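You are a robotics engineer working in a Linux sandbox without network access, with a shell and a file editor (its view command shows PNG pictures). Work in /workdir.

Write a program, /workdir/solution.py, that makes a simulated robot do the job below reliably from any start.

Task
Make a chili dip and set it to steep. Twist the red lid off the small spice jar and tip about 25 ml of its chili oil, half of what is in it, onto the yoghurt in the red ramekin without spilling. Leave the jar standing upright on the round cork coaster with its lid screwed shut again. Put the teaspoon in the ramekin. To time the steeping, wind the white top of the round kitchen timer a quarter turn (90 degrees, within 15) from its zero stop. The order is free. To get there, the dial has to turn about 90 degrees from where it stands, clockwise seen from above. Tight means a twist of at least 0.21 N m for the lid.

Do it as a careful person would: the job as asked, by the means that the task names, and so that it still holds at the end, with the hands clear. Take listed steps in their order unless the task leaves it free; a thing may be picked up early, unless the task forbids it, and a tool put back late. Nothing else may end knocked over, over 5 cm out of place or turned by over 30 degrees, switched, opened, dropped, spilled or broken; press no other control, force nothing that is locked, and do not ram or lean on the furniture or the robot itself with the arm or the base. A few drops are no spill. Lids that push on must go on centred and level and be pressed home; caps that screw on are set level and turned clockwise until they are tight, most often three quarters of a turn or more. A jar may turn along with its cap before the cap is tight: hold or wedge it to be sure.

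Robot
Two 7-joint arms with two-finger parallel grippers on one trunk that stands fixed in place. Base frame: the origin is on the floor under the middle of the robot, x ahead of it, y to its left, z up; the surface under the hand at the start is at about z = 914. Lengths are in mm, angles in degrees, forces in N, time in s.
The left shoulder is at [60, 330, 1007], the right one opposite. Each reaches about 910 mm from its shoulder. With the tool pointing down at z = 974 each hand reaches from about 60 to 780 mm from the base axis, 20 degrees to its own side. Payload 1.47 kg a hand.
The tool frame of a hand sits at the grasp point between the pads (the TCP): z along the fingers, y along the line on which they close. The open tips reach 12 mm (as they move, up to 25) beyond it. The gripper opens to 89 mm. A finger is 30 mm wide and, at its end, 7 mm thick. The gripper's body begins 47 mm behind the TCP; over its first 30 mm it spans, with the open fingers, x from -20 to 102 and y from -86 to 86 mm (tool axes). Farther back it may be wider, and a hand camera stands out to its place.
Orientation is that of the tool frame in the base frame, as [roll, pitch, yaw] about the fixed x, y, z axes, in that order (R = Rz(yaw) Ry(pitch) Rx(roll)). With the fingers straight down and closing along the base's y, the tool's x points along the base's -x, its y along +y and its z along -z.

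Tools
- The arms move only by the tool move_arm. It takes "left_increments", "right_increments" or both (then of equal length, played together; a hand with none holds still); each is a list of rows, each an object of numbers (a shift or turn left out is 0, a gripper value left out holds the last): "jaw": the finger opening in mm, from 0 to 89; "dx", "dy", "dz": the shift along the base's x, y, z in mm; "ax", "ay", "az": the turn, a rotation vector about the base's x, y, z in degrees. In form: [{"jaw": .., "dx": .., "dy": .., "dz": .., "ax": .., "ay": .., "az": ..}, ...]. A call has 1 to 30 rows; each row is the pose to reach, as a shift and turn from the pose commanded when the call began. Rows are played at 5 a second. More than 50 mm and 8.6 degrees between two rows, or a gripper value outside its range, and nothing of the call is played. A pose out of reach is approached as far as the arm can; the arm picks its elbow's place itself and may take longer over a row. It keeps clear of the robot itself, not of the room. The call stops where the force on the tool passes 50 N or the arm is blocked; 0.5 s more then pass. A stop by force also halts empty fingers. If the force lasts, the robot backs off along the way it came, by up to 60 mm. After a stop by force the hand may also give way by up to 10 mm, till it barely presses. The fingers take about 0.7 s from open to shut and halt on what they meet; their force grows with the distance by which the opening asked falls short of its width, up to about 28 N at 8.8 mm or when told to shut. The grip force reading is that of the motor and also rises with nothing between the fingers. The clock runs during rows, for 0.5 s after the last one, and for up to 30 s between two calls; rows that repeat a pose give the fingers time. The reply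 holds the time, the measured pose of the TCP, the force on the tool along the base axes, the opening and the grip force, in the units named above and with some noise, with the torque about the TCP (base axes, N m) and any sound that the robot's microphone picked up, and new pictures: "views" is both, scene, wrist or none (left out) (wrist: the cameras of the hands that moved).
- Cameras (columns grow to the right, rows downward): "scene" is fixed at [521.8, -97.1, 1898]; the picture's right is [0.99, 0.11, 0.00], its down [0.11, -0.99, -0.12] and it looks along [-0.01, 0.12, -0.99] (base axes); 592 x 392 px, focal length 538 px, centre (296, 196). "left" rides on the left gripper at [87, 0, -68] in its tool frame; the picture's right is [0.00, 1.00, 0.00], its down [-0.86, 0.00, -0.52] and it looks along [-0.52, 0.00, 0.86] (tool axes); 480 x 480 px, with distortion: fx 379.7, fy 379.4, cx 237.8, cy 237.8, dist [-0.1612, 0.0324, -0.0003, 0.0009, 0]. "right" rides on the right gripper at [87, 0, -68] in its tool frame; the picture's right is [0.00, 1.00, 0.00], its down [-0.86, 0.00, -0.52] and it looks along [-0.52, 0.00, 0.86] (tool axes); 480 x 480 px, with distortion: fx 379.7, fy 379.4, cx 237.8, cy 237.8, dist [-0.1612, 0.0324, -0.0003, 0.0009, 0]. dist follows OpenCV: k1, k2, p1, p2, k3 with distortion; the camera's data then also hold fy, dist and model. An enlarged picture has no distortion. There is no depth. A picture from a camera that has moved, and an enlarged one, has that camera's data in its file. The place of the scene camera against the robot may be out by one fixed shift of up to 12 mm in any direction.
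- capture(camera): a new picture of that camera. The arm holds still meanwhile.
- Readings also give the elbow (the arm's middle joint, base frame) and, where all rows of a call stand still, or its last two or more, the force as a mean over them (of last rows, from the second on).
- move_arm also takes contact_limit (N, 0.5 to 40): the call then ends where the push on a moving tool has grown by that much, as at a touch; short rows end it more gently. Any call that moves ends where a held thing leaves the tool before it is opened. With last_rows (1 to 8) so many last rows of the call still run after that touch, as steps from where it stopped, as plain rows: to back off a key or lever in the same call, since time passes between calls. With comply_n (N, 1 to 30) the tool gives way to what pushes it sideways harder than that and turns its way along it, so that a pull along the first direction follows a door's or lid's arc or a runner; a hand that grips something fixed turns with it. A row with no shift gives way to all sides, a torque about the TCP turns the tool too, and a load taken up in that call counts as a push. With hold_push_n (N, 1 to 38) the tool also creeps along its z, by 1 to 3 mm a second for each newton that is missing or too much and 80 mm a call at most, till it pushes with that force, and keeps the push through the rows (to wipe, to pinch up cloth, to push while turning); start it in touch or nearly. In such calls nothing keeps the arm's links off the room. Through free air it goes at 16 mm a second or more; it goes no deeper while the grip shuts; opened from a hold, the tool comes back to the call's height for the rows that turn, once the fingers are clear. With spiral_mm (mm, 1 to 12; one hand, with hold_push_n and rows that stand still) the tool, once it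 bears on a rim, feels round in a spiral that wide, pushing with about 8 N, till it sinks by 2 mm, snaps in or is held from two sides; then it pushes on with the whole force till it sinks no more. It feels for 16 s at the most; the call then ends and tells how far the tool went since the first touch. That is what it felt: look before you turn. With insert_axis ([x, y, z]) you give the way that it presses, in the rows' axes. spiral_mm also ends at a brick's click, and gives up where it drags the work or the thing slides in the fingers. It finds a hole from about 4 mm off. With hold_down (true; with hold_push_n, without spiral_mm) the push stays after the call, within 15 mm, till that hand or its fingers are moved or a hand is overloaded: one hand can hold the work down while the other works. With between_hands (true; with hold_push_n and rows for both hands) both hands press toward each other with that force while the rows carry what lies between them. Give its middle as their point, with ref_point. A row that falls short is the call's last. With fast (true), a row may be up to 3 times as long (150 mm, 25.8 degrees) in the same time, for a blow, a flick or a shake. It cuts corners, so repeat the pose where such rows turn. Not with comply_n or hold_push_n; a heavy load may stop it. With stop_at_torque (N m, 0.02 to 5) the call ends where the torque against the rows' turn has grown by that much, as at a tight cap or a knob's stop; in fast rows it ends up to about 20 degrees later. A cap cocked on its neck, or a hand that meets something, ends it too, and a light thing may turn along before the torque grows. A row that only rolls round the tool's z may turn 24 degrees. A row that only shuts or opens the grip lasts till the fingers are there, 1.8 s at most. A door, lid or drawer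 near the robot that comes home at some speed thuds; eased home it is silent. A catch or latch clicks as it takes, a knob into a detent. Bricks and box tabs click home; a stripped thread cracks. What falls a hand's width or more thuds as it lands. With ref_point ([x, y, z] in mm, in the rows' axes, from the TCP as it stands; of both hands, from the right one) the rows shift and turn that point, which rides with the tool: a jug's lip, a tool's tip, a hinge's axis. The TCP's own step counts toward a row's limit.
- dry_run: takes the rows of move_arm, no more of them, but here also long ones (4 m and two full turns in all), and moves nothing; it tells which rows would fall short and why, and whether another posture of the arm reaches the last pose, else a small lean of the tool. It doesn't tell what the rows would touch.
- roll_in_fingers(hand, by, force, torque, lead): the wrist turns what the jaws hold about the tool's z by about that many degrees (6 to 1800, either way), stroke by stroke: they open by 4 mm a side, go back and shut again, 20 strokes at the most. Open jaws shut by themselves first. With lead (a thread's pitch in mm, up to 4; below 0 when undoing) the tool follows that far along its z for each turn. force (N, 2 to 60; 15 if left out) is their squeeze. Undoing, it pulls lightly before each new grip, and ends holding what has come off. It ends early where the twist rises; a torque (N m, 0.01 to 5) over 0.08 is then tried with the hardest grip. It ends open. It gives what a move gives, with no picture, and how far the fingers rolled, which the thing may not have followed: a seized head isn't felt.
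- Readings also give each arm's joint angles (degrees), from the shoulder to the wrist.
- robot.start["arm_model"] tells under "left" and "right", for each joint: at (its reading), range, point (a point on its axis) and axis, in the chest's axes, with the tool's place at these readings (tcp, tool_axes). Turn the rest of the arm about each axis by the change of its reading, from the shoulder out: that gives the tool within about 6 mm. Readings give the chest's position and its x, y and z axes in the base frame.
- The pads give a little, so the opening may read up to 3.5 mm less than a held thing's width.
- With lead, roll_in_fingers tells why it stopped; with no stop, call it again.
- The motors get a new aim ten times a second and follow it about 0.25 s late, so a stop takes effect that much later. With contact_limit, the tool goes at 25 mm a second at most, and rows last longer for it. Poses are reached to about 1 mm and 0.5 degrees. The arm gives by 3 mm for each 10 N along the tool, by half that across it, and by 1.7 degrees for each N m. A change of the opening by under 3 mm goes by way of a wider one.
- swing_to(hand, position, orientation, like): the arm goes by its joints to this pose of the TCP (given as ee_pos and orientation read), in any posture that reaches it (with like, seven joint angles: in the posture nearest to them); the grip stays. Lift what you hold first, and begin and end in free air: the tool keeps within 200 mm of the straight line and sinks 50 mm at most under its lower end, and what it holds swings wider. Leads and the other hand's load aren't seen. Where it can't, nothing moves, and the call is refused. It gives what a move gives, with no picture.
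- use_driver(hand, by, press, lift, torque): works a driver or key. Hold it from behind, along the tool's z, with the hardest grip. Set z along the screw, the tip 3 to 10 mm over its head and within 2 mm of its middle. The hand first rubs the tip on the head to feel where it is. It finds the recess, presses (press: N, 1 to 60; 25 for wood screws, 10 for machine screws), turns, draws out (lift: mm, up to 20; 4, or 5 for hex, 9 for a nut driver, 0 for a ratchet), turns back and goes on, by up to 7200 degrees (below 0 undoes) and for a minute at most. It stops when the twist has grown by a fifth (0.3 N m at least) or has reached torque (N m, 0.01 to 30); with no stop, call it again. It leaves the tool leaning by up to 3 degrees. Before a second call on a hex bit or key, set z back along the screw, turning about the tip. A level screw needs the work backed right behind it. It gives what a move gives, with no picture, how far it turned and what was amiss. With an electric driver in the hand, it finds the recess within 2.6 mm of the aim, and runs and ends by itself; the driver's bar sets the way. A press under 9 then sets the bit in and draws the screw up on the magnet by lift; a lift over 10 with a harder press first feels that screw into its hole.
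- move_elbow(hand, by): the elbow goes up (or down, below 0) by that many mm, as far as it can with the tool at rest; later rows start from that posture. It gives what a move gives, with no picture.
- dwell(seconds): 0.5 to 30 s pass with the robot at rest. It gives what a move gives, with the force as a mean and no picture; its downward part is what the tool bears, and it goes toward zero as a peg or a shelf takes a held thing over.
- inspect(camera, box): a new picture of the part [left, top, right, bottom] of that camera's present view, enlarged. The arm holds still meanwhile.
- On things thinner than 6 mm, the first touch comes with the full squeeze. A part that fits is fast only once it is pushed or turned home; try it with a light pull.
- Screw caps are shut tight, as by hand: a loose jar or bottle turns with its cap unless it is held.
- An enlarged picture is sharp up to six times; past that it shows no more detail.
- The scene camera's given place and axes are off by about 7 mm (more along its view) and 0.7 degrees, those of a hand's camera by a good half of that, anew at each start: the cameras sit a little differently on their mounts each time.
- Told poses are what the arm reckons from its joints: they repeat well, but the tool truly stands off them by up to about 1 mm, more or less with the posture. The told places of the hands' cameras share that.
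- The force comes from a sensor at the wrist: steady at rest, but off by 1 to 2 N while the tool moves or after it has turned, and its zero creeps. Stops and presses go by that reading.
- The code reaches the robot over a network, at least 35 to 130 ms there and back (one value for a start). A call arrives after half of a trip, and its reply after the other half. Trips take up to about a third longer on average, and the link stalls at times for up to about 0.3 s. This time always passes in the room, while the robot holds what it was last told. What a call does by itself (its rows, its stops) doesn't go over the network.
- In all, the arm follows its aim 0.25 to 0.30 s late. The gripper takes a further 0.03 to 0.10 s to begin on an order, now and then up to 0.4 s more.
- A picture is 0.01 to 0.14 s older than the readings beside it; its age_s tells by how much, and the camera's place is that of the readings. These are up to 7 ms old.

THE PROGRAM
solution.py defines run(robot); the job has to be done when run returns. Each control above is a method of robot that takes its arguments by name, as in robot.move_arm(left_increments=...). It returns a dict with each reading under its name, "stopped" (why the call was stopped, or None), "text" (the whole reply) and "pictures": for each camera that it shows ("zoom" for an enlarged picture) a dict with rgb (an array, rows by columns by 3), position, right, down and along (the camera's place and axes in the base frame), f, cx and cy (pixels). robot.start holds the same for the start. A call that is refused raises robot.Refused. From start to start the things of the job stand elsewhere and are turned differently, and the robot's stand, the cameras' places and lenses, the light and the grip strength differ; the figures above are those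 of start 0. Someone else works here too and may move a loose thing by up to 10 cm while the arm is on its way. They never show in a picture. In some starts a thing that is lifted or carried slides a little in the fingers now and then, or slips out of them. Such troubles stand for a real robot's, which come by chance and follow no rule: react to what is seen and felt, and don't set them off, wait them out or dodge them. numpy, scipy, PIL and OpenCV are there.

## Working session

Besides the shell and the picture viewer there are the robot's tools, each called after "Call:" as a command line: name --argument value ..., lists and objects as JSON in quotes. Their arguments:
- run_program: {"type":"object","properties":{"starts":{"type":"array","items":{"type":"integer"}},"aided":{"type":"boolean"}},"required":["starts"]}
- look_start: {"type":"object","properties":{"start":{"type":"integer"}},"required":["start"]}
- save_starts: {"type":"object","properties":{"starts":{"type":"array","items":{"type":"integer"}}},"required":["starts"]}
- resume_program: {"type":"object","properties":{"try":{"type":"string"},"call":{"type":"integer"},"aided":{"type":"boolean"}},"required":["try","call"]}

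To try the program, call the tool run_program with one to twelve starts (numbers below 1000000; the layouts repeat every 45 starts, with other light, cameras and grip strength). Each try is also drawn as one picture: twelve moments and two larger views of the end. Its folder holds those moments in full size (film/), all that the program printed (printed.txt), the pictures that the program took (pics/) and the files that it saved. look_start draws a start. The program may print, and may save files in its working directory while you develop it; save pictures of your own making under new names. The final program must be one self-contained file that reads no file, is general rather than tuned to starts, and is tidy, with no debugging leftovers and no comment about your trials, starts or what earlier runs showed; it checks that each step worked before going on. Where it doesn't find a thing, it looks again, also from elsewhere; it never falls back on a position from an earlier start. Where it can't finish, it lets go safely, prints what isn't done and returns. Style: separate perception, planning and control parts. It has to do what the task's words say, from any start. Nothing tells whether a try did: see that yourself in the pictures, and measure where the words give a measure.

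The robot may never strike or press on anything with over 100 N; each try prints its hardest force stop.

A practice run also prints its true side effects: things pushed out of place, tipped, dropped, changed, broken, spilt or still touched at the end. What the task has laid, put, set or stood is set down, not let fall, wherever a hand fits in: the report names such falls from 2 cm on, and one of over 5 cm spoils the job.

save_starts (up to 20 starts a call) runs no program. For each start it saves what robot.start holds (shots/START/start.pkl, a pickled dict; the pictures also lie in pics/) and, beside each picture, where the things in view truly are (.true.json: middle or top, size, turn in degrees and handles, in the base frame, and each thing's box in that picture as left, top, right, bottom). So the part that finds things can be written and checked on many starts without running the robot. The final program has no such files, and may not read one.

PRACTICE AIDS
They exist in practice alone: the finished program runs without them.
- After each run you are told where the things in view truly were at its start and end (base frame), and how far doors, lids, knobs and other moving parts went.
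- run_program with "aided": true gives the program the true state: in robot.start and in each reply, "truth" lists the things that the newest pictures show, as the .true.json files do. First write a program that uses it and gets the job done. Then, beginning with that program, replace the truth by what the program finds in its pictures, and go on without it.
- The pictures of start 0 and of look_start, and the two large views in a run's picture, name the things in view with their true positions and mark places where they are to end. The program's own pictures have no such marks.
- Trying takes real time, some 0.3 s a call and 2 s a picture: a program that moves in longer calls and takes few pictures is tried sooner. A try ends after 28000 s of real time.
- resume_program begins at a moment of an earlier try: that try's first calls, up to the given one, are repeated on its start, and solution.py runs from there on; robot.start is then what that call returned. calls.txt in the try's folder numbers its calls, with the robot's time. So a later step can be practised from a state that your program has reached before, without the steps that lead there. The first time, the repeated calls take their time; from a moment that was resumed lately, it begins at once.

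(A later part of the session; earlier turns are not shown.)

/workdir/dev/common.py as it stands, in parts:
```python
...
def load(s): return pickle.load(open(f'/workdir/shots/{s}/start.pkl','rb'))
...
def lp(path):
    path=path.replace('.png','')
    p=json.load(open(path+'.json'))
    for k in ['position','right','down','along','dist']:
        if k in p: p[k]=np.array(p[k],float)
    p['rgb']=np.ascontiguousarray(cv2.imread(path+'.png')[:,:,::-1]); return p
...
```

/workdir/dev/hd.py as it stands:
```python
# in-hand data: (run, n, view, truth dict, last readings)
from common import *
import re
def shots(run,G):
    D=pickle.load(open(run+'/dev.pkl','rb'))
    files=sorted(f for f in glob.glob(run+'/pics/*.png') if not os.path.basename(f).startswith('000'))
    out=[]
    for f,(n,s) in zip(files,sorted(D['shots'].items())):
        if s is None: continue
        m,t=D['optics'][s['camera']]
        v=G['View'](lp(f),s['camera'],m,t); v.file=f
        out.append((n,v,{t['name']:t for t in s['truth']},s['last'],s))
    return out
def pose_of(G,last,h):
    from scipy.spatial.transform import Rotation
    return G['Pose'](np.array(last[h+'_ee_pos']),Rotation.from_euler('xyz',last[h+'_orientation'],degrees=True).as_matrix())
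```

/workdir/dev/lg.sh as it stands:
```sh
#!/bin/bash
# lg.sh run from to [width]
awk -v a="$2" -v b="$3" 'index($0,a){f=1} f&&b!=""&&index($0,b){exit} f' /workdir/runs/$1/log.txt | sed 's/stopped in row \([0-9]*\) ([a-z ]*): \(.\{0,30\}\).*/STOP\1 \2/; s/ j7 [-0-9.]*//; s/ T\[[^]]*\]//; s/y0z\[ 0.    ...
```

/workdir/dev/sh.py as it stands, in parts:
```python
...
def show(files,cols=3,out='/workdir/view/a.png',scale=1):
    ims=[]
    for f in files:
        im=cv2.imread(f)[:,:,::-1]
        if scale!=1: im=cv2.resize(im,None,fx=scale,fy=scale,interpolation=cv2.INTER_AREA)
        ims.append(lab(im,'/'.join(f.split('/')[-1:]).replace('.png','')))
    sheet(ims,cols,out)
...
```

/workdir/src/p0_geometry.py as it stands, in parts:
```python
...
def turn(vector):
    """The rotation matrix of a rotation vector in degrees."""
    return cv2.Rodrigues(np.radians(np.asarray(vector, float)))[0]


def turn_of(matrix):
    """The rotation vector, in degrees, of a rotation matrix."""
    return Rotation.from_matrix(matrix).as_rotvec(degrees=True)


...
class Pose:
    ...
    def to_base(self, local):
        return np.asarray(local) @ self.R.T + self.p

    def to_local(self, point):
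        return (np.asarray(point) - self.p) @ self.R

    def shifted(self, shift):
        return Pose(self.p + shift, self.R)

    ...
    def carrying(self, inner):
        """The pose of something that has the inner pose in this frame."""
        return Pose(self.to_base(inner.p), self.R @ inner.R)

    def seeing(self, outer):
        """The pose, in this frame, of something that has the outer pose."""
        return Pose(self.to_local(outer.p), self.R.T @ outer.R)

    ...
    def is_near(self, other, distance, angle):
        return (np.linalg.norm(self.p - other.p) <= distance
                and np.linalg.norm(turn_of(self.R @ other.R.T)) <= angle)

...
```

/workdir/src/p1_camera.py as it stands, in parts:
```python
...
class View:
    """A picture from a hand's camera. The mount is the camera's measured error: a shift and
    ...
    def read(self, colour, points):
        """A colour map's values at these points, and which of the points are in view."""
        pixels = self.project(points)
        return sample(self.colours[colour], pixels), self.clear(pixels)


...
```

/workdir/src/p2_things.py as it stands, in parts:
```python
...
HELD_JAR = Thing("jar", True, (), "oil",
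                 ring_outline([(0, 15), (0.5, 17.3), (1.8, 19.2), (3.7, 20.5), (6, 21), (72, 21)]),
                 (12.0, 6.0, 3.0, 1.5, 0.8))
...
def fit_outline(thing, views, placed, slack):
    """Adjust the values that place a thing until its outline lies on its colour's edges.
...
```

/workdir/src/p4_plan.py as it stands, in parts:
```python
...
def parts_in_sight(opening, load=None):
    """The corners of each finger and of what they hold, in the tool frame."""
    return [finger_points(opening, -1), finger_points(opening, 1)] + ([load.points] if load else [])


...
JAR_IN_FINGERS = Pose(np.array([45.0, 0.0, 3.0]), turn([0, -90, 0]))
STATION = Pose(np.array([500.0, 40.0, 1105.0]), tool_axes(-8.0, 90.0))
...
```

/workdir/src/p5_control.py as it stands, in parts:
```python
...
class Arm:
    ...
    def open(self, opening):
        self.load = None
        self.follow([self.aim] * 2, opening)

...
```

View /workdir/view/a.png

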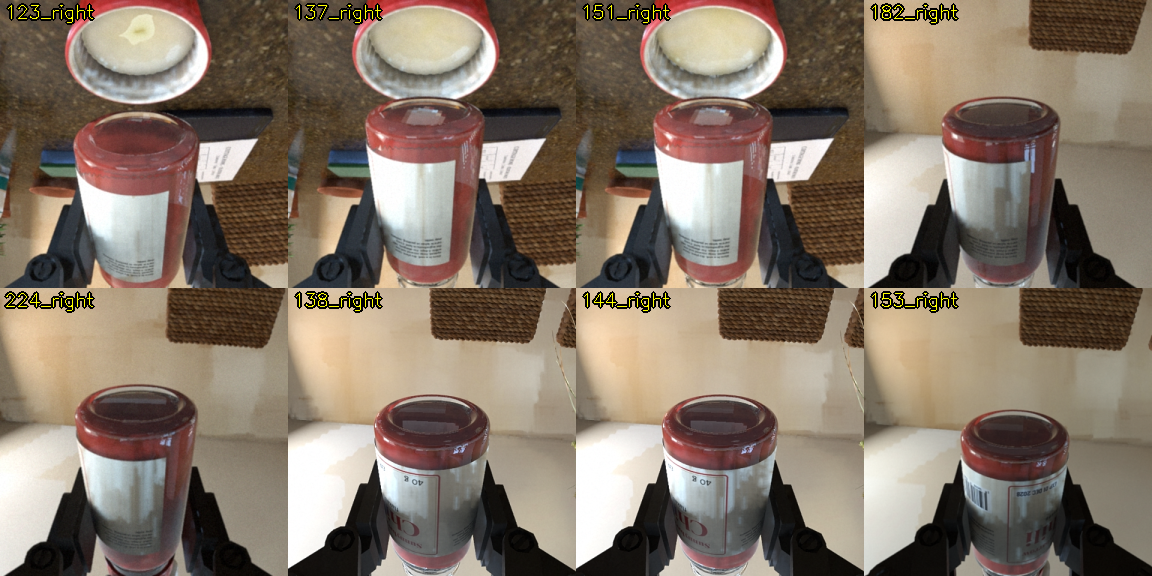

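```bash
cd /workdir && dev/lg.sh 024_start9 "> shut(" "> put_in_ram" 150 | grep -v "dwell\|in leaves\|held lid\|^< note\|capture" | cut -c1-140 | awk 'NR<=95'; cat runs/024_start9/printed.txt | head -40
```

```text
> shut()
> present()
 149 t262 r n21 p[399.8, -80.5, 1160.2] o[-179.9, 44.8, 171.9] F[0.0, 0.1, -1.5] w41.1
 150 t267 r n21 p[499.7, 40.1, 1105.1] o[-115.9, 90.0, -123.8] F[-0.3, 0.2, -1.4] w41.1
 SLID spice jar in right off [7.8 0.7 8.5] tilt 6 expected 0
< refit_held jar [45. 0. 3.] -> None
> seat_lid()
 153 t272 l n17 p[503.1, 39.8, 1268.8] o[170.1, 8.3, 96.3] F[-0.2, 0.1, 0.3] w38.9
 SLID spice jar in right off [7.7 0.7 8.5] tilt 6 expected 0
> press_lid(277.00)
 156 t275 l n5 p[503.2, 40.4, 1194.2] o[-179.9, 0.2, 97.0] F[0.1, -0.3, 0.7] w38.9
 158 t280 l n15 {'contact_limit': 4.0} p[503.9, 40.0, 1176.3] o[-180.0, 0.2, 97.0] F[0.7, 0.4, 1.5] w38.9 STOP15 the force on the tool chang
 159 t283 l n12 {'hold_push_n': 6.0} p[503.7, 40.1, 1173.8] o[179.7, 0.3, 97.0] F[0.5, 0.4, 6.5] w38.9
< press_lid = [ 0.9 -0.5 0. ]
< lid_offset = [ 1.7 -0. 5. ]
 160 t284 l n2 p[503.7, 40.0, 1182.0] o[-179.8, 0.1, 97.0] F[0.5, 0.2, -0.2] w38.9
> press_lid(277.00)
 161 t285 l n1 p[505.3, 38.4, 1189.4] o[-179.5, -0.3, 97.0] F[0.1, 0.1, 0.2] w38.9
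 163 t286 l n1 p[505.6, 38.6, 1192.7] o[179.8, -0.3, 97.0] F[0.1, 0.3, 0.1] w38.9
 165 t291 l n15 {'contact_limit': 4.0} p[505.5, 39.4, 1171.6] o[179.8, -0.3, 97.0] F[1.1, 0.2, 0.2] w38.9
 166 t294 l n12 {'hold_push_n': 6.0} p[506.5, 38.7, 1161.9] o[179.3, -0.1, 97.1] F[2.1, 0.8, 6.7] w38.9
< press_lid = [0.9 0.4 0. ]
< lid_offset = [ 3. 1. -6.3]
 167 t298 l n16 {'hold_push_n': 5.0, 'stop_at_torque': 0.3} p[505.2, 40.5, 1162.9] o[-177.5, 0.5, -92.6] F[5.7, 1.9, 2.9] w39.2
> tighten_lid()
> grip_lid_squarely(172.00)
> reach_for_lid()
 168 t299 l n2 p[502.8, 38.8, 1159.7] o[-178.9, 0.3, -93.1] F[-0.2, 0.0, 0.2] w58.1
 169 t303 l n15 p[504.2, 37.3, 1160.8] o[178.9, -0.2, -8.5] F[0.1, -0.2, 0.0] w58.1
 171 t305 l n1 p[507.4, 39.4, 1163.5] o[179.9, 0.0, -7.6] F[-0.1, -0.3, -0.1] w58.1
 174 t309 l n3 p[507.2, 39.4, 1163.8] o[179.9, 0.0, -7.6] F[-0.1, 0.2, 0.2] w38.5
 176 t317 l n29 {'stop_at_torque': 0.2} p[507.6, 39.2, 1162.7] o[179.8, 0.5, -152.8] F[3.4, -0.4, 0.5] w38.9
> grip_lid_squarely(172.00)
> reach_for_lid()
 177 t318 l n2 p[506.7, 39.3, 1162.0] o[179.6, -0.1, -152.8] F[0.1, 0.2, 0.3] w57.7
 178 t324 l n23 p[507.0, 39.2, 1163.5] o[179.7, 0.0, -8.0] F[-0.1, -0.1, 0.1] w57.7
 181 t328 l n3 p[507.1, 39.2, 1163.8] o[179.7, 0.0, -7.8] F[0.0, 0.1, 0.6] w38.9
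 183 t332 l n29 {'stop_at_torque': 0.2} p[508.6, 40.0, 1163.0] o[-178.9, 0.6, -71.6] F[0.0, 1.7, 0.5] w38.9 STOP14 the torque grew by the am
< twist = -0.20
 185 t335 l n2 p[508.8, 39.9, 1162.6] o[-178.8, 0.5, -74.7] F[-0.2, 0.0, 0.1] w38.9
< twist = 0.25
 187 t337 l n2 p[508.7, 40.1, 1163.2] o[-178.9, 0.6, -78.6] F[0.6, -1.1, 0.1] w38.9
< twist = 0.30
< tighten_lid = 216.81
> stand_on_coaster()
> hand_back()
> present()
 SLID spice jar in right off [8. 0. 7.9] tilt 2 expected 1
< refit_held jar [45. 0. 3.] -> [51.1 0. 11.6]
> reach_for_lid()
 191 t341 l n2 p[508.7, 40.1, 1163.2] o[-178.9, 0.6, -79.1] F[0.1, 0.1, -0.1] w58.1
 192 t342 l n5 p[513.8, 36.3, 1157.4] o[179.8, 0.0, -97.5] F[-0.5, 0.0, 0.2] w58.1
> grasp(left, P[ 513.8 36.5 1157.2]y82s[0. 0.], jar, 39.00)
 193 t343 l n1 {'contact_limit': 6.0} p[513.9, 36.5, 1157.5] o[179.9, 0.0, -97.5] F[-0.1, 0.1, -0.1] w58.1
 194 t345 l n3 p[511.8, 36.0, 1157.8] o[179.7, -0.2, -97.7] F[-3.7, -0.8, 1.6] w38.9
 195 t346 r n2 p[499.6, 38.6, 1103.1] o[-131.6, 88.9, -139.9] F[0.0, 0.2, -0.2] w88.8
 196 t348 r n5 p[430.2, 49.2, 1104.9] o[176.8, 89.9, 168.6] F[0.2, 0.1, -0.1] w88.8
 197 t350 r n8 p[399.6, -80.4, 1159.9] o[-179.7, 45.0, 172.1] F[-0.3, 0.2, -0.1] w88.8
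 198 t355 r n20 p[270.2, -400.1, 1250.0] o[-179.8, 0.2, 110.1] F[0.1, 0.1, 0.2] w88.8
> approach(coaster, (.,.))
< choose = (left,opt(0 P[ 653.5 228.9 1030.2]y97s[0. 0.] w107 m46))
< clear_look(left, [653.7 227.6 914. ], 60.00, [[ 0.1 -1. 0. ] [-1. -0.1 0. ] [ 0. 0. -1. ]]) = P[ 562.8 229.1 1105.5]y97s[0. 0.]
 200 t358 l n14 p[562.6, 229.4, 1105.6] o[-179.9, 0.1, -82.8] F[-0.1, -0.1, 0.6] w38.9
 held spice jar in left off [-1.6 -1.5 -1.3] tilt 2 expected 0
 203 t364 l n17 p[653.2, 229.9, 1055.7] o[-179.8, 0.1, -82.6] F[0.0, -0.2, -0.2] w38.9
 held spice jar in left off [-1.3 -0.8 -1. ] tilt 2 expected 0
< approach = (left,P[ 652.9 229.3 1030.2]y97s[0. 0.])
> set_down(left, P[ 652.9 229.3 1030.2]y97s[0. 0.])
 206 t366 l n1 p[653.1, 229.8, 1054.3] o[-179.9, 0.1, -82.6] F[0.2, -0.2, 0.3] w38.9
 207 t371 l n25 {'contact_limit': 3.0} p[653.0, 229.6, 1029.2] o[-179.9, 0.2, -82.6] F[0.2, 0.3, 0.5] w38.9 STOP21 the force on the tool cha
 208 t372 l n2 p[653.0, 229.6, 1029.2] o[-179.9, 0.2, -82.6] F[0.2, 0.2, 0.3] w68.8
 209 t373 l n4 p[653.0, 229.6, 1054.1] o[-179.9, 0.1, -82.6] F[-0.1, -0.1, -0.3] w68.8
 210 t375 l n4 p[653.1, 229.7, 1103.4] o[-179.9, 0.1, -82.6] F[-0.4, 0.1, -0.4] w68.8
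 211 t376 l n2 p[652.9, 229.8, 1103.5] o[-179.9, 0.1, -82.6] F[0.0, -0.2, -0.2] w88.8
 MOVED spice jar [654. 230. 995.] -> [680. 231. 970.] tilt 0
 MOVED lid [ 653. 231. 1040.] -> [ 680. 231. 1015.] tilt 0
 214 t381 l n14 p[269.6, 400.3, 1250.0] o[179.8, -0.4, -110.0] F[0.1, 0.1, 0.1] w88.8
! stand_on_coaster Trouble('the jar does not stand on the coaster')
> withdraw()
 215 t382 l n1 p[269.8, 400.1, 1250.0] o[179.8, -0.4, -110.0] F[-0.1, 0.2, -0.1] w88.8
 216 t382 r n1 p[270.3, -399.9, 1250.0] o[-179.8, 0.3, 110.1] F[-0.2, 0.2, 0.0] w88.8
> stand_on_coaster()
> hand_back()
> present()
> fetch_standing()
> approach(jar, (.,.))
< choose = (left,opt(1 P[ 680.3 231.5 1029. ]y101s[0. 0.] w110 m23))
 218 t386 l n15 p[680.3, 231.8, 1103.1] o[-175.7, -1.9, -79.1] F[0.1, -0.3, -0.3] w88.8
 221 t389 l n2 p[679.9, 232.0, 1103.8] o[-175.6, -2.0, -79.2] F[0.0, 0.0, 0.0] w74.7
 222 t392 l n10 {'contact_limit': 6.0} p[679.7, 232.0, 1057.0] o[180.0, -0.3, -79.1] F[0.1, 0.3, -0.2] w74.7
< approach = (left,P[ 679.7 231.6 1029. ]y101s[0. 0.])
> grasp(left, P[ 679.7 231.6 1029. ]y101s[0. 0.], jar's lid, 39.00)
 225 t395 l n6 {'contact_limit': 6.0} p[679.0, 232.2, 1028.7] o[180.0, -0.3, -79.1] F[0.1, -0.1, 0.2] w74.7
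 227 t396 l n3 p[679.1, 232.1, 1028.6] o[179.9, -0.3, -79.1] F[0.1, 0.1, -0.2] w38.5
 229 t401 l n21 p[503.2, 39.6, 1168.7] o[179.7, -0.5, -98.1] F[0.0, 0.2, -1.7] w38.5
Trouble: too little oil shows in the ramekin
Trouble: too little oil shows in the ramekin
Trouble: too little oil shows in the ramekin
Trouble: too little oil shows in the ramekin
Trouble: the jar does not stand on the coaster
Trouble: the jar does not stand on the coaster
Trouble: the jar does not stand on the coaster
Trouble: the timer is not where it was to be slid
Not done: pouring the oil
sim time 825.3 calls 485 cpu 28
```

```bash
cd /workdir && cat runs/025_start9/printed.txt | head -40; cat runs/026_start9/printed.txt | head -40; ls runs/026_start9 runs/026_start9/pics | head -30; cat solution.py | tail -40; grep -n "" runs/024_start9/calls.txt | sed -n '238,250p' | cut -c1-200
```

```text
start (38.9, [0.2, 0.3, 0.5], [653.2, 229.7, 1029.1]) [('spice jar', [654.0, 230.0, 970.0], 2), ('lid', [653.0, 231.0, 1015.0], 2)]
open (68.8, [-0.1, 0.3, -0.1], [653.2, 229.7, 1029.1]) [('spice jar', [673.0, 231.0, 971.0], 7), ('lid', [667.0, 232.0, 1016.0], 7)]
dwell (68.8, [0.1, 0.2, 0.0], [653.2, 229.7, 1029.1]) [('spice jar', [672.0, 231.0, 971.0], 7), ('lid', [667.0, 232.0, 1016.0], 7)]
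up (68.8, [0.2, 0.2, -0.3], [652.7, 229.3, 1053.9]) [('spice jar', [679.0, 231.0, 970.0], 0), ('lid', [679.0, 231.0, 1015.0], 0)]
up (68.8, [-0.1, -0.2, -0.2], [652.8, 229.1, 1103.7]) [('spice jar', [679.0, 231.0, 970.0], 0), ('lid', [679.0, 231.0, 1015.0], 0)]
open (88.8, [-0.2, -0.1, -0.3], [652.9, 229.7, 1104.4]) [('spice jar', [679.0, 231.0, 970.0], 0), ('lid', [679.0, 231.0, 1015.0], 0)]
start 38.9 27.7 [-0.1, 0.1, 0.2] [-0.01, -0.02, 0.0] [([654.0, 230.0, 970.0], 1), ([653.0, 231.0, 1015.0], 2)]
34 38.9 17.2 [0.1, -0.2, 0.2] [0.03, 0.0, 0.0] [([654.0, 230.0, 970.0], 1), ([653.0, 231.0, 1015.0], 2)]
38 40.0 7.3 [0.2, 0.5, 1.9] [0.04, -0.05, 0.0] [([658.0, 230.0, 971.0], 7), ([653.0, 230.0, 1015.0], 7)]
41.5 41.4 0.0 [0.4, 0.0, -0.1] [-0.01, 0.02, 0.0] [([659.0, 230.0, 971.0], 6), ([654.0, 229.0, 1016.0], 6)]
45 44.4 0.6 [0.4, 0.1, -0.2] [-0.01, 0.03, 0.0] [([659.0, 230.0, 971.0], 5), ([656.0, 230.0, 1015.0], 5)]
50 49.6 0.4 [0.3, 0.0, -0.1] [0.0, 0.01, 0.0] [([661.0, 230.0, 971.0], 3), ([658.0, 230.0, 1015.0], 3)]
58 57.7 0.1 [-0.3, -0.1, -1.6] [0.02, 0.02, 0.0] [([666.0, 231.0, 971.0], 5), ([662.0, 230.0, 1016.0], 5)]
69 68.5 0.3 [0.0, 0.0, 0.0] [0.0, -0.07, 0.0] [([671.0, 230.0, 971.0], 5), ([668.0, 230.0, 1015.0], 5)]
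runs/026_start9:
calls.txt
film
film.png
pics
printed.txt
solution.py

runs/026_start9/pics:
247_left.json
247_left.png
249_left.json
249_left.png
251_left.json
251_left.png
253_left.json
253_left.png
255_left.json
255_left.png
257_left.json
257_left.png
259_left.json
259_left.png
261_left.json
261_left.png
             ("screwing the lid on", jar, jar.shut),
             ("standing the jar on the coaster", jar, jar.stand_on_coaster),
             ("letting go of the jar and its lid", jar, jar.free_hands),
             ("putting the teaspoon in the ramekin", spoon, spoon.put_in_ramekin),
             ("letting go of the teaspoon", spoon, spoon.free_hands),
             ("winding the timer", timer, timer.wind),
             ("putting the timer back", timer, timer.put_back)]
    undone = [name for name, work, step in steps if not attempt(work, step)]
    print("Not done: " + "; ".join(undone) if undone else "The chili dip is steeping.")

def run(robot):
    rig = Rig(robot); arm, right = rig.arms["left"], rig.arms["right"]
    right.load = Load("open jar", JAR_IN_FINGERS, FINGERS_DOWN); park(right)
    def lid():
        T = {t["name"]: t for t in robot.capture(camera="left")["truth"]}
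        print(T.get("lid") and (T["lid"]["centre"], T["lid"].get("tilt")), arm.opening)
    def views(p):
        for v in VIEWPOINTS:
            arm.travel(mirrored("left", *v), 89.0); arm.settle(); lid()
        for h in (110, 40):
            arm.travel(Pose.placing(PAD_TIPS, p + (18 + h) * UP, tool_axes(20))); arm.settle(); lid()
    p = np.array([594.0, 128.0, 914.0])
    views(p)
    # turn it over
    p0 = p.copy(); yaw = 170.0
    for h, G in ((9.0, [-9.0, 0, 20.0]), (19.5, [0.0, 0, 22.0])):
        start, end = (Pose.placing(np.array(G), p + h * UP, tool_axes(yaw, lean)) for lean in (-60, 30))
        if h < 10:
            arm.travel(start.shifted(40 * UP), 55.0)
            print("feel", arm.feel(start, 4.0))
        else:
            arm.follow([Pose.placing(np.array([-9.0, 0, 20.0]), p + 19.5 * UP, tool_axes(yaw, lean)) for lean in np.linspace(30, -60, 16)] + [start])
        arm.shut_on("lid", 39.0); lid()
        arm.follow([Pose.placing(np.array(G), p + z * UP, tool_axes(yaw, -60)) for z in (25, 35)]
                   + [Pose.placing(np.array(G), p + 35 * UP, tool_axes(yaw, lean)) for lean in np.linspace(-60, 30, 16)])
        lid()
        print("down", arm.feel(arm.aim.shifted(-32 * UP), 2.5, 1.5), arm.aim.to_base(G) - p)
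        arm.open(47.0); lid()
    arm.rise(40.0); lid()
    views(p)
238:238 420.4 s move_arm
239:239 421.4 s move_arm
240:240 422.2 s move_arm
241:241 424.0 s move_arm
242:242 425.4 s move_arm
243:243 427.0 s move_arm
244:244 429.2 s move_arm
245:245 433.9 s move_arm
246:246 434.0 s dry_run
247:247 437.7 s move_arm
248:248 438.8 s dwell
249:249 438.8 s capture
250:250 442.9 s move_arm
```

```bash
cd /workdir && ls runs/027_start41/pics | tail -8; ls runs/028_start41/pics | grep png; cat runs/027_start41/printed.txt | tail -5; cat runs/028_start41/printed.txt | tail; cat dev/sh.py; cd dev; python3 -c "
from sh import show
import glob
a=sorted(glob.glob('/workdir/runs/027_start41/pics/*.png'))[-4:]; b=sorted(glob.glob('/workdir/runs/028_start41/pics/*.png'))[-8:]
show(a+b,4,scale=0.75)"
```

```text
149_scene.json
149_scene.png
150_left.json
150_left.png
152_scene.json
152_scene.png
153_left.json
153_left.png
155_left.png
162_left.png
166_left.png
169_left.png
173_left.png
176_left.png
181_left.png
184_left.png
187_left.png
0 [ 344.6  322.7 1104.4] 39.2 False ([344.0, 322.0, 1090.0], 0)
2 [ 365.5  284.9 1126.4] 39.2 False ([365.0, 285.0, 1112.0], 0)
4 [ 390.6  240.7 1152.2] 39.2 False ([391.0, 241.0, 1137.0], 0)
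6 [ 415.6  195.4 1178. ] 39.2 False ([415.0, 196.0, 1163.0], 0)
8 [ 440.6  151.6 1204. ] 0.0 True ([594.0, 128.0, 923.0], 180)
  File "<frozen runpy>", line 203, in _run_module_as_main
  File "<frozen runpy>", line 88, in _run_code
  File "solution.py", line 2044, in run
    arm.shut_on("lid", 39.0); lid()
    ~~~~~~~~~~~^^^^^^^^^^^^^
  File "solution.py", line 1232, in shut_on
    raise Trouble(f"the {self.name} hand missed the {name}")
<run_path>.Trouble: the left hand missed the lid
import sys,glob,cv2
from common import *
def show(files,cols=3,out='/workdir/view/a.png',scale=1):
    ims=[]
    for f in files:
        im=cv2.imread(f)[:,:,::-1]
        if scale!=1: im=cv2.resize(im,None,fx=scale,fy=scale,interpolation=cv2.INTER_AREA)
        ims.append(lab(im,'/'.join(f.split('/')[-1:]).replace('.png','')))
    sheet(ims,cols,out)
if __name__=='__main__':
    show(sys.argv[3:],int(sys.argv[1]),scale=float(sys.argv[2]))
```

View /workdir/view/a.png

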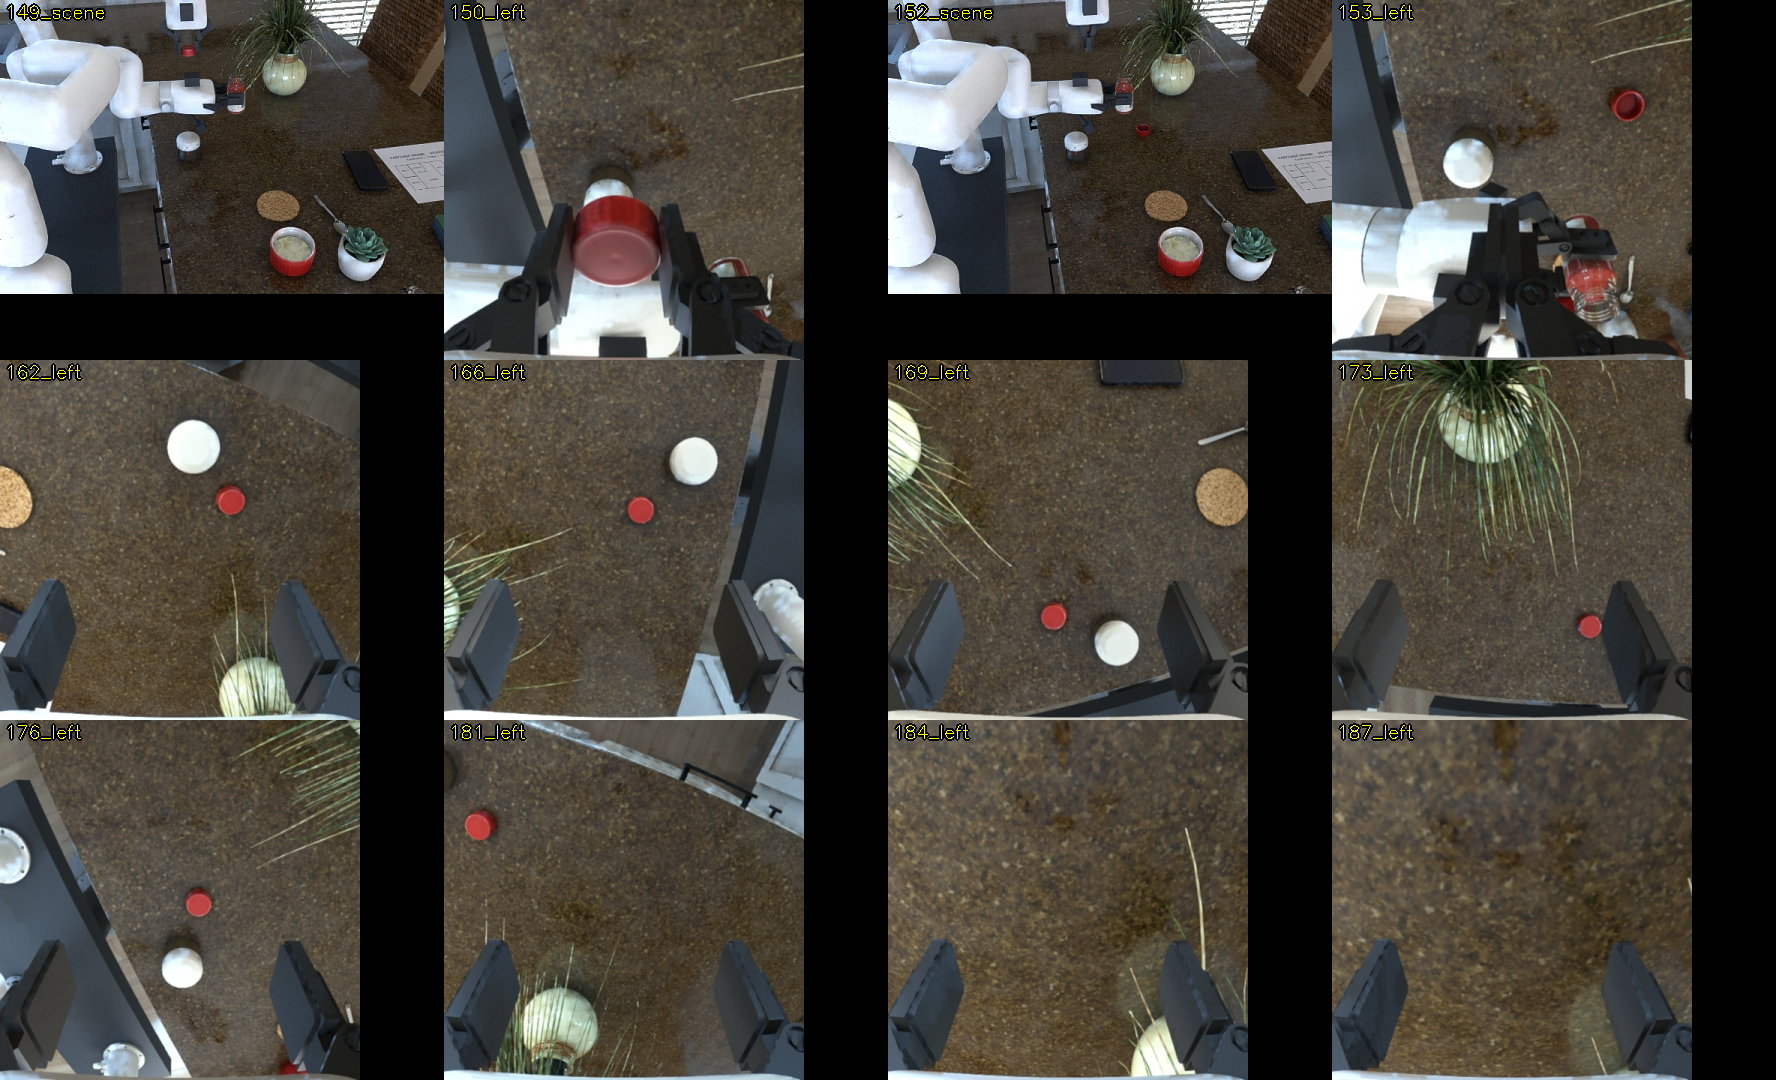

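```bash
cd /workdir/dev && cat > t26.py <<'EOF'
from hd import *
import re,sys
G={}; exec(''.join(open(f).read() for f in sorted(glob.glob('/workdir/src/p*.py'))),G); globals().update({k:v for k,v in G.items() if not k.startswith('__')})
np.set_printoptions(precision=1,suppress=True,linewidth=200)
import pickle
cases=[]
for run in sorted(glob.glob('/workdir/runs/02[234]_*')):
    if not os.path.exists(run+'/dev.pkl'): continue
    try: S=shots(run,G)
    except Exception as e: print(run,e); continue
    for n,v,T,last,s in S:
        if s['camera']!='right' or not s['loads']['right'] or 'jar' not in s['loads']['right'][0] or s['name']!='capture': continue
        P=pose_of(G,last,'right')
        if not P.is_near(STATION,10,5) or 'spice jar' not in T: continue
        cases.append((run[-12:],n,v.file,s['camera'],pickle.load(open(run+'/dev.pkl','rb'))['optics']['right'],P.p,P.R,last['right_gripper_width'],T['spice jar'],T.get('lid')))
pickle.dump(cases,open('held.pkl','wb')); print(len(cases)); print(cases[0][-2:])
EOF
python3 t26.py
cat > t27.py <<'EOF'
from hd import *
import re,sys,time
G={}; exec(''.join(open(f).read() for f in sorted(glob.glob('/workdir/src/p*.py'))),G); globals().update({k:v for k,v in G.items() if not k.startswith('__')})
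np.set_printoptions(precision=1,suppress=True,linewidth=200)
def rh(thing,view,tool,held,ts):
    def fit_from(start):
        def placed(v): return tool.carrying(Pose(v[:3],turn([0,v[3],0])).carrying(start))
        return fit_outline(thing,[view],placed,np.array([8.,1.,8.,ts]))
    return max((fit_from(held.shifted([a,0,b])) for a,b in ((0,0),(-7,0),(7,0),(12,8))),key=lambda f:f[1])
for run,n,f,cam,(m,t),p,R,w,T,L in pickle.load(open('held.pkl','rb')):
    P=Pose(p,R); v=View(lp(f),cam,m,t,[P.to_base(x) for x in parts_in_sight(w)])
    true=P.to_local(T['centre'])-JAR_IN_FINGERS.to_base([0,0,50]); out=''
    for ts in (0.01,1.,3.):
        pose,ag=rh(HELD_JAR,v,P,JAR_IN_FINGERS,ts); loc=P.seeing(pose)
        out+=f"| e{(loc.to_base([0,0,50])-JAR_IN_FINGERS.to_base([0,0,50])-true)[::2]} t{turn_of(loc.R@JAR_IN_FINGERS.R.T)[1]:5.1f} a{ag:.2f} "
    print(run[-11:],n,true[::2],T.get('tilt'),out)
EOF
python3 t27.py
```

```text
68
({'name': 'spice jar', 'centre': [502.0, 40.0, 1110.0], 'size': [43.0, 43.0, 100.0], 'yaw': -47.0, 'tilt': 0, 'foot_top_z': [1060.0, 1160.0]}, {'name': 'lid', 'centre': [502.0, 40.0, 1154.0], 'size': [39.0, 39.0, 18.0], 'yaw': -47.0, 'tilt': 0, 'foot_top_z': [1145.0, 1164.0]})
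022_start16 61 [-0. -1.] 0 | e[ 1.  -1.7] t -0.0 a0.76 | e[ 1.  -1.7] t -0.0 a0.76 | e[ 1.  -1.7] t -0.1 a0.76 
022_start16 108 [ 0.4 -0.7] 1 | e[ 0.5 -1.1] t  0.0 a0.66 | e[  2.2 -10.1] t-14.3 a0.72 | e[  2.1 -10.2] t-14.5 a0.72 
022_start16 140 [ 0.2 -1.3] 2 | e[-0.3  1.5] t  0.0 a0.68 | e[-0.4  1.6] t -0.0 a0.66 | e[ 2.3 -9.6] t-17.8 a0.72 
/022_start3 61 [0.6 0.1] 0 | e[-0.2 -1.3] t -0.0 a0.76 | e[-0.2 -1.4] t -0.0 a0.76 | e[-0.2 -1.3] t -0.2 a0.76 
/022_start3 108 [ 0.2 -0.1] 0 | e[ 0.6 -1.6] t -0.0 a0.76 | e[ 0.6 -1.6] t -0.0 a0.76 | e[ 0.7 -1.6] t -0.2 a0.76 
/022_start3 147 [0.7 0. ] 0 | e[ 0.  -1.7] t -0.0 a0.88 | e[-0.1 -1.4] t -0.0 a0.80 | e[-0.  -1.6] t -0.4 a0.83 
022_start39 61 [1.1 0.2] 0 | e[ 0.5 -2.2] t -0.0 a0.63 | e[  1.9 -10.3] t-17.1 a0.78 | e[  2.1 -11. ] t-15.5 a0.78 
022_start39 110 [0.2 0.1] 0 | e[ 1.1 -2.1] t -0.0 a0.70 | e[  2.8 -11.1] t-15.7 a0.78 | e[  2.8 -11.2] t-15.8 a0.78 
022_start39 145 [ 0.9 -0.3] 1 | e[ 0.7 -1.7] t -0.0 a0.79 | e[ 0.6 -1.4] t -0.1 a0.79 | e[  2.4 -10.7] t-15.8 a0.78 
022_start43 56 [6.6 1.1] 0 | e[-4.8  4.6] t  0.0 a0.51 | e[-4.8  4.6] t  0.2 a0.51 | e[-4.8  4.6] t  1.0 a0.55 
022_start43 110 [7.  1.3] 0 | e[-5.2  4.6] t  0.0 a0.62 | e[-5.3  4.6] t  0.1 a0.65 | e[-5.2  4.3] t  1.5 a0.65 
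022_start43 142 [6.7 1.8] 0 | e[-5.2  4.3] t  0.0 a0.56 | e[-5.1  4.2] t  0.1 a0.55 | e[ 0.2 -7. ] t-14.1 a0.62 
023_start24 63 [-0.6  1.5] 0 | e[0. 2.] t  0.0 a0.65 | e[ 0.8 -0.4] t -0.1 a0.62 | e[ 2.6 -9.3] t-16.0 a0.78 
023_start24 116 [1.7 0. ] 1 | e[ 0.1 -0.5] t -0.0 a0.56 | e[ 1.6 -9. ] t-14.3 a0.73 | e[ 1.7 -9.4] t-14.4 a0.76 
023_start24 140 [1.4 0.1] 0 | e[ 0.1 -0.6] t -0.0 a0.53 | e[ 1.9 -9.7] t-15.3 a0.76 | e[ 1.9 -9.8] t-15.4 a0.78 
023_start32 61 [-0.3 -0. ] 0 | e[ 1.7 -2.4] t -0.0 a0.83 | e[ 1.7 -2.4] t -0.0 a0.86 | e[ 1.6 -2.4] t -0.1 a0.84 
023_start32 112 [0.2 1. ] 0 | e[ 0.9 -1.3] t -0.0 a0.79 | e[ 0.9 -1.3] t -0.0 a0.79 | e[  2.5 -10.3] t-15.5 a0.75 
023_start32 138 [1.  0.9] 0 | e[ 0.5 -1.7] t -0.0 a0.82 | e[ 0.5 -1.5] t -0.0 a0.84 | e[ 0.5 -1.6] t -0.4 a0.82 
023_start37 61 [ 0.1 -0.5] 0 | e[-0.1 -1.3] t -0.0 a0.72 | e[-0.2 -1.1] t -0.0 a0.73 | e[-0.3 -0.9] t -0.2 a0.69 
023_start37 112 [-0.7 -0.1] 0 | e[-1.3  3.6] t  0.0 a0.80 | e[-1.4  3.6] t -0.0 a0.78 | e[ 2.3 -9.9] t-16.4 a0.72 
023_start37 124 [-0.  -0.6] 4 | e[-0.6  2.3] t -0.0 a0.62 | e[-0.5  2.3] t -0.1 a0.62 | e[-0.9  2.7] t -1.2 a0.79 
023_start37 138 [ 0.5 -0.4] 5 | e[-0.6  2.2] t -0.0 a0.89 | e[-1.2  2.9] t -1.7 a0.78 | e[ 2.3 -9.3] t-20.3 a0.80 
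023_start37 167 [ 0.7 -0.4] 2 | e[-0.3  0.5] t -0.0 a0.70 | e[-0.4  0.7] t -0.0 a0.70 | e[ 2.  -9.8] t-18.2 a0.75 
023_start39 61 [ 0.5 -0. ] 0 | e[ 0.8 -0.8] t -0.0 a0.66 | e[  2.7 -10.3] t-16.4 a0.78 | e[  2.8 -10.6] t-16.6 a0.78 
023_start39 116 [0.8 0.5] 0 | e[ 0.6 -1.1] t -0.0 a0.61 | e[  2.5 -10.7] t-17.3 a0.78 | e[  2.5 -10.8] t-17.0 a0.81 
023_start39 140 [1.  0.8] 0 | e[ 0.9 -2.1] t -0.0 a0.68 | e[  2.6 -11.3] t-15.6 a0.75 | e[  2.6 -11.3] t-15.8 a0.75 
024_start11 61 [0.9 0.4] 0 | e[ 0.4 -1.7] t -0.0 a0.82 | e[ 0.4 -1.8] t -0.0 a0.82 | e[ 0.5 -1.9] t -0.2 a0.82 
024_start11 112 [0.5 0.5] 0 | e[ 1.3 -2.4] t -0.0 a0.84 | e[ 1.4 -2.6] t -0.0 a0.84 | e[ 1.4 -2.6] t -0.2 a0.84 
024_start11 136 [0.3 0.2] 0 | e[ 1.7 -2.3] t -0.0 a0.86 | e[ 1.7 -2.4] t -0.0 a0.84 | e[ 1.7 -2.5] t -0.3 a0.87 
024_start18 61 [ 0.8 -0.4] 1 | e[-0.  -0.4] t -0.0 a0.73 | e[ 1.6 -8.7] t-16.5 a0.67 | e[ 1.7 -9.2] t-15.9 a0.73 
024_start18 112 [0.2 0.3] 1 | e[ 0.4 -0.7] t -0.0 a0.74 | e[ 0.6 -1. ] t -0.0 a0.69 | e[ 2.  -9.4] t-16.3 a0.69 
024_start18 136 [ 0.2 -0.2] 0 | e[ 0.8 -0.5] t -0.0 a0.79 | e[ 0.8 -0.4] t -0.1 a0.76 | e[ 0.8 -0.6] t -0.5 a0.76 
024_start19 61 [ 0.8 -0.1] 1 | e[ 1.  -2.3] t  0.0 a0.94 | e[ 1.  -2.3] t  0.0 a0.94 | e[ 1.  -2.3] t  0.0 a0.91 
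024_start19 112 [4.1 3.9] 1 | e[0.2 0.5] t  0.0 a0.80 | e[0.2 0.5] t  0.0 a0.79 | e[0.1 1.1] t  0.7 a0.79 
024_start19 136 [3. 4.] 0 | e[ 1.3 -1.3] t -0.0 a0.73 | e[ 1.2 -1.2] t -0.2 a0.71 | e[  3.1 -10.4] t-16.3 a0.69 
024_start25 61 [-0.   0.7] 1 | e[-0.9  3.4] t -0.0 a0.55 | e[0.3 0.7] t  0.0 a0.71 | e[ 2.5 -9.2] t-17.7 a0.73 
024_start25 112 [0.  0.8] 1 | e[0.5 0.9] t  0.0 a0.56 | e[ 2.6 -8.6] t-17.8 a0.73 | e[ 2.8 -9.3] t-16.9 a0.68 
024_start25 178 [0.2 0.8] 0 | e[ 0.5 -0.3] t -0.0 a0.68 | e[ 0.6 -0.4] t -0.0 a0.70 | e[ 2.3 -9.2] t-16.9 a0.76 
024_start26 103 [-0.8 -0.3] 0 | e[ 0.8 -0.6] t  0.0 a0.85 | e[ 0.9 -0.7] t -0.0 a0.85 | e[ 1. -1.] t -0.0 a0.78 
024_start26 154 [8.2 6.3] 5 | e[-1.5  1.1] t  0.0 a0.47 | e[-2.1  2.4] t -5.0 a0.41 | e[-1.8  2.3] t -5.0 a0.44 
024_start26 197 [7.8 5.4] 1 | e[-0.6  1.4] t -0.0 a0.40 | e[-0.1 -0.7] t -3.5 a0.47 | e[-0.3  0.4] t -1.6 a0.62 
024_start30 66 [0.9 0.9] 0 | e[ 0.5 -1.1] t -0.0 a0.60 | e[ 0.4 -1.1] t -0.1 a0.60 | e[ 0.6 -1.4] t -0.5 a0.60 
024_start30 117 [0.1 0.5] 0 | e[-0.3  3. ] t -0.0 a0.80 | e[-0.3  3. ] t -0.1 a0.80 | e[-0.3  3. ] t  0.2 a0.79 
024_start30 150 [0.3 0.4] 0 | e[ 1.1 -1.4] t -0.0 a0.62 | e[ 1.1 -1.3] t -0.0 a0.62 | e[0.4 2. ] t  4.1 a0.74 
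024_start35 61 [-0.3 -0.9] 0 | e[-0.7  1.1] t  0.0 a0.66 | e[-0.6  1. ] t  0.2 a0.66 | e[  1.9 -10. ] t-16.9 a0.74 
024_start35 112 [-0.6 -1.1] 0 | e[ 1.1 -2.3] t -0.0 a0.56 | e[ 1.2 -2.4] t -0.0 a0.57 | e[  2.8 -11.2] t-16.5 a0.77 
024_start35 150 [-0.4 -0.8] 0 | e[-0.2  0.3] t  0.0 a0.65 | e[ 0.6 -0.5] t  2.9 a0.69 | e[  2.5 -11.4] t-15.3 a0.81 
024_start36 61 [ 1.6 -0.4] 0 | e[-0.1 -0.4] t -0.0 a0.62 | e[-1.2  3. ] t  0.1 a0.66 | e[ 1.8 -9.9] t-14.8 a0.69 
024_start36 112 [ 1.3 -0.3] 0 | e[-0.8  2.7] t -0.0 a0.75 | e[-0.9  2.7] t -0.1 a0.79 | e[-0.6  2.4] t  0.6 a0.79 
024_start36 136 [ 1.4 -0.5] 0 | e[ 0.2 -0.8] t -0.0 a0.49 | e[  2.  -10.1] t-15.3 a0.72 | e[  2.  -10.3] t-15.0 a0.74 
024_start38 61 [-0.3 -1.1] 0 | e[-0.7  3.1] t  0.0 a0.70 | e[0.5 0.3] t -0.1 a0.62 | e[0.4 0.1] t -0.7 a0.62 
024_start38 116 [1.5 1.9] 0 | e[-0.4  1.9] t  0.0 a0.72 | e[-0.3  1.9] t  0.3 a0.72 | e[-0.4  2.6] t  2.0 a0.74 
024_start38 140 [1.1 2.9] 0 | e[0.2 0.2] t -0.0 a0.64 | e[0.4 0. ] t -0.0 a0.62 | e[ 2.  -8.6] t-16.5 a0.62 
/024_start4 61 [-0.6 -1.4] 0 | e[ 1.6 -2. ] t -0.0 a0.89 | e[ 1.6 -2. ] t -0.0 a0.89 | e[ 1.6 -2.1] t -0.2 a0.89 
/024_start4 116 [-0.6 -0.2] 0 | e[ 1.8 -2.5] t -0.0 a0.89 | e[ 1.9 -2.5] t -0.0 a0.91 | e[ 1.9 -2.6] t -0.1 a0.86 
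/024_start4 147 [ 0.1 -0.3] 1 | e[ 1.3 -2.3] t -0.0 a0.86 | e[ 1.3 -2.4] t -0.1 a0.86 | e[ 1.3 -2.2] t -0.4 a0.89 
024_start41 61 [-0.2  0.8] 0 | e[ 0.8 -1.2] t -0.0 a0.74 | e[ 0.8 -1.1] t -0.1 a0.76 | e[ 0.8 -1. ] t -0.2 a0.72 
024_start41 112 [3.7 3. ] 2 | e[-0.9  2.9] t  0.0 a0.65 | e[-0.9  2.8] t  0.0 a0.66 | e[-0.1 -0.5] t -4.4 a0.56 
024_start41 117 [3.6 3. ] 2 | e[-0.9  2.9] t  0.0 a0.67 | e[-0.8  2.9] t  0.0 a0.62 | e[ 1.7 -8. ] t-17.4 a0.72 
024_start41 120 [3.6 3. ] 2 | e[-0.8  2.9] t  0.0 a0.64 | e[-0.8  2.9] t  0.1 a0.70 | e[-1.   3.1] t -0.3 a0.61 
024_start41 123 [3.6 3. ] 2 | e[-0.9  2.9] t  0.0 a0.69 | e[-0.8  2.9] t  0.0 a0.61 | e[ 1.7 -7.8] t-17.6 a0.72 
024_start41 126 [3.6 3. ] 2 | e[-0.9  3. ] t  0.0 a0.53 | e[-0.9  2.9] t  0.0 a0.61 | e[ 1.5 -7. ] t-18.4 a0.74 
/024_start9 61 [-0.4 -0.3] 0 | e[ 1.9 -2.6] t -0.0 a0.91 | e[ 1.9 -2.6] t -0.0 a0.91 | e[ 2.  -2.6] t -0.2 a0.91 
/024_start9 152 [7.8 8.5] 6 | e[-4.   5.1] t -0.0 a0.24 | e[-3.   1.1] t -2.2 a0.63 | e[-2.9  1.1] t -2.3 a0.54 
/024_start9 190 [8.  7.9] 2 | e[-3.1  2. ] t  0.0 a0.34 | e[-3.2  1.9] t  0.0 a0.53 | e[ 2.2 -9.2] t-17.4 a0.65 
/024_start9 237 [-0.2  1. ] 0 | e[ 1.1 -2.4] t -0.0 a0.91 | e[ 1.1 -2.4] t -0.0 a0.91 | e[ 1.1 -2.3] t -0.1 a0.91 
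/024_start9 284 [-0.5  1.3] 0 | e[ 0.9 -2.5] t -0.0 a0.91 | e[ 0.9 -2.5] t -0.0 a0.91 | e[ 1.  -2.7] t -0.1 a0.91 
/024_start9 331 [-0.3  1.3] 0 | e[ 1.6 -2.2] t -0.0 a0.81 | e[ 1.6 -2.2] t -0.0 a0.81 | e[ 1.5 -2. ] t -0.2 a0.89 
```

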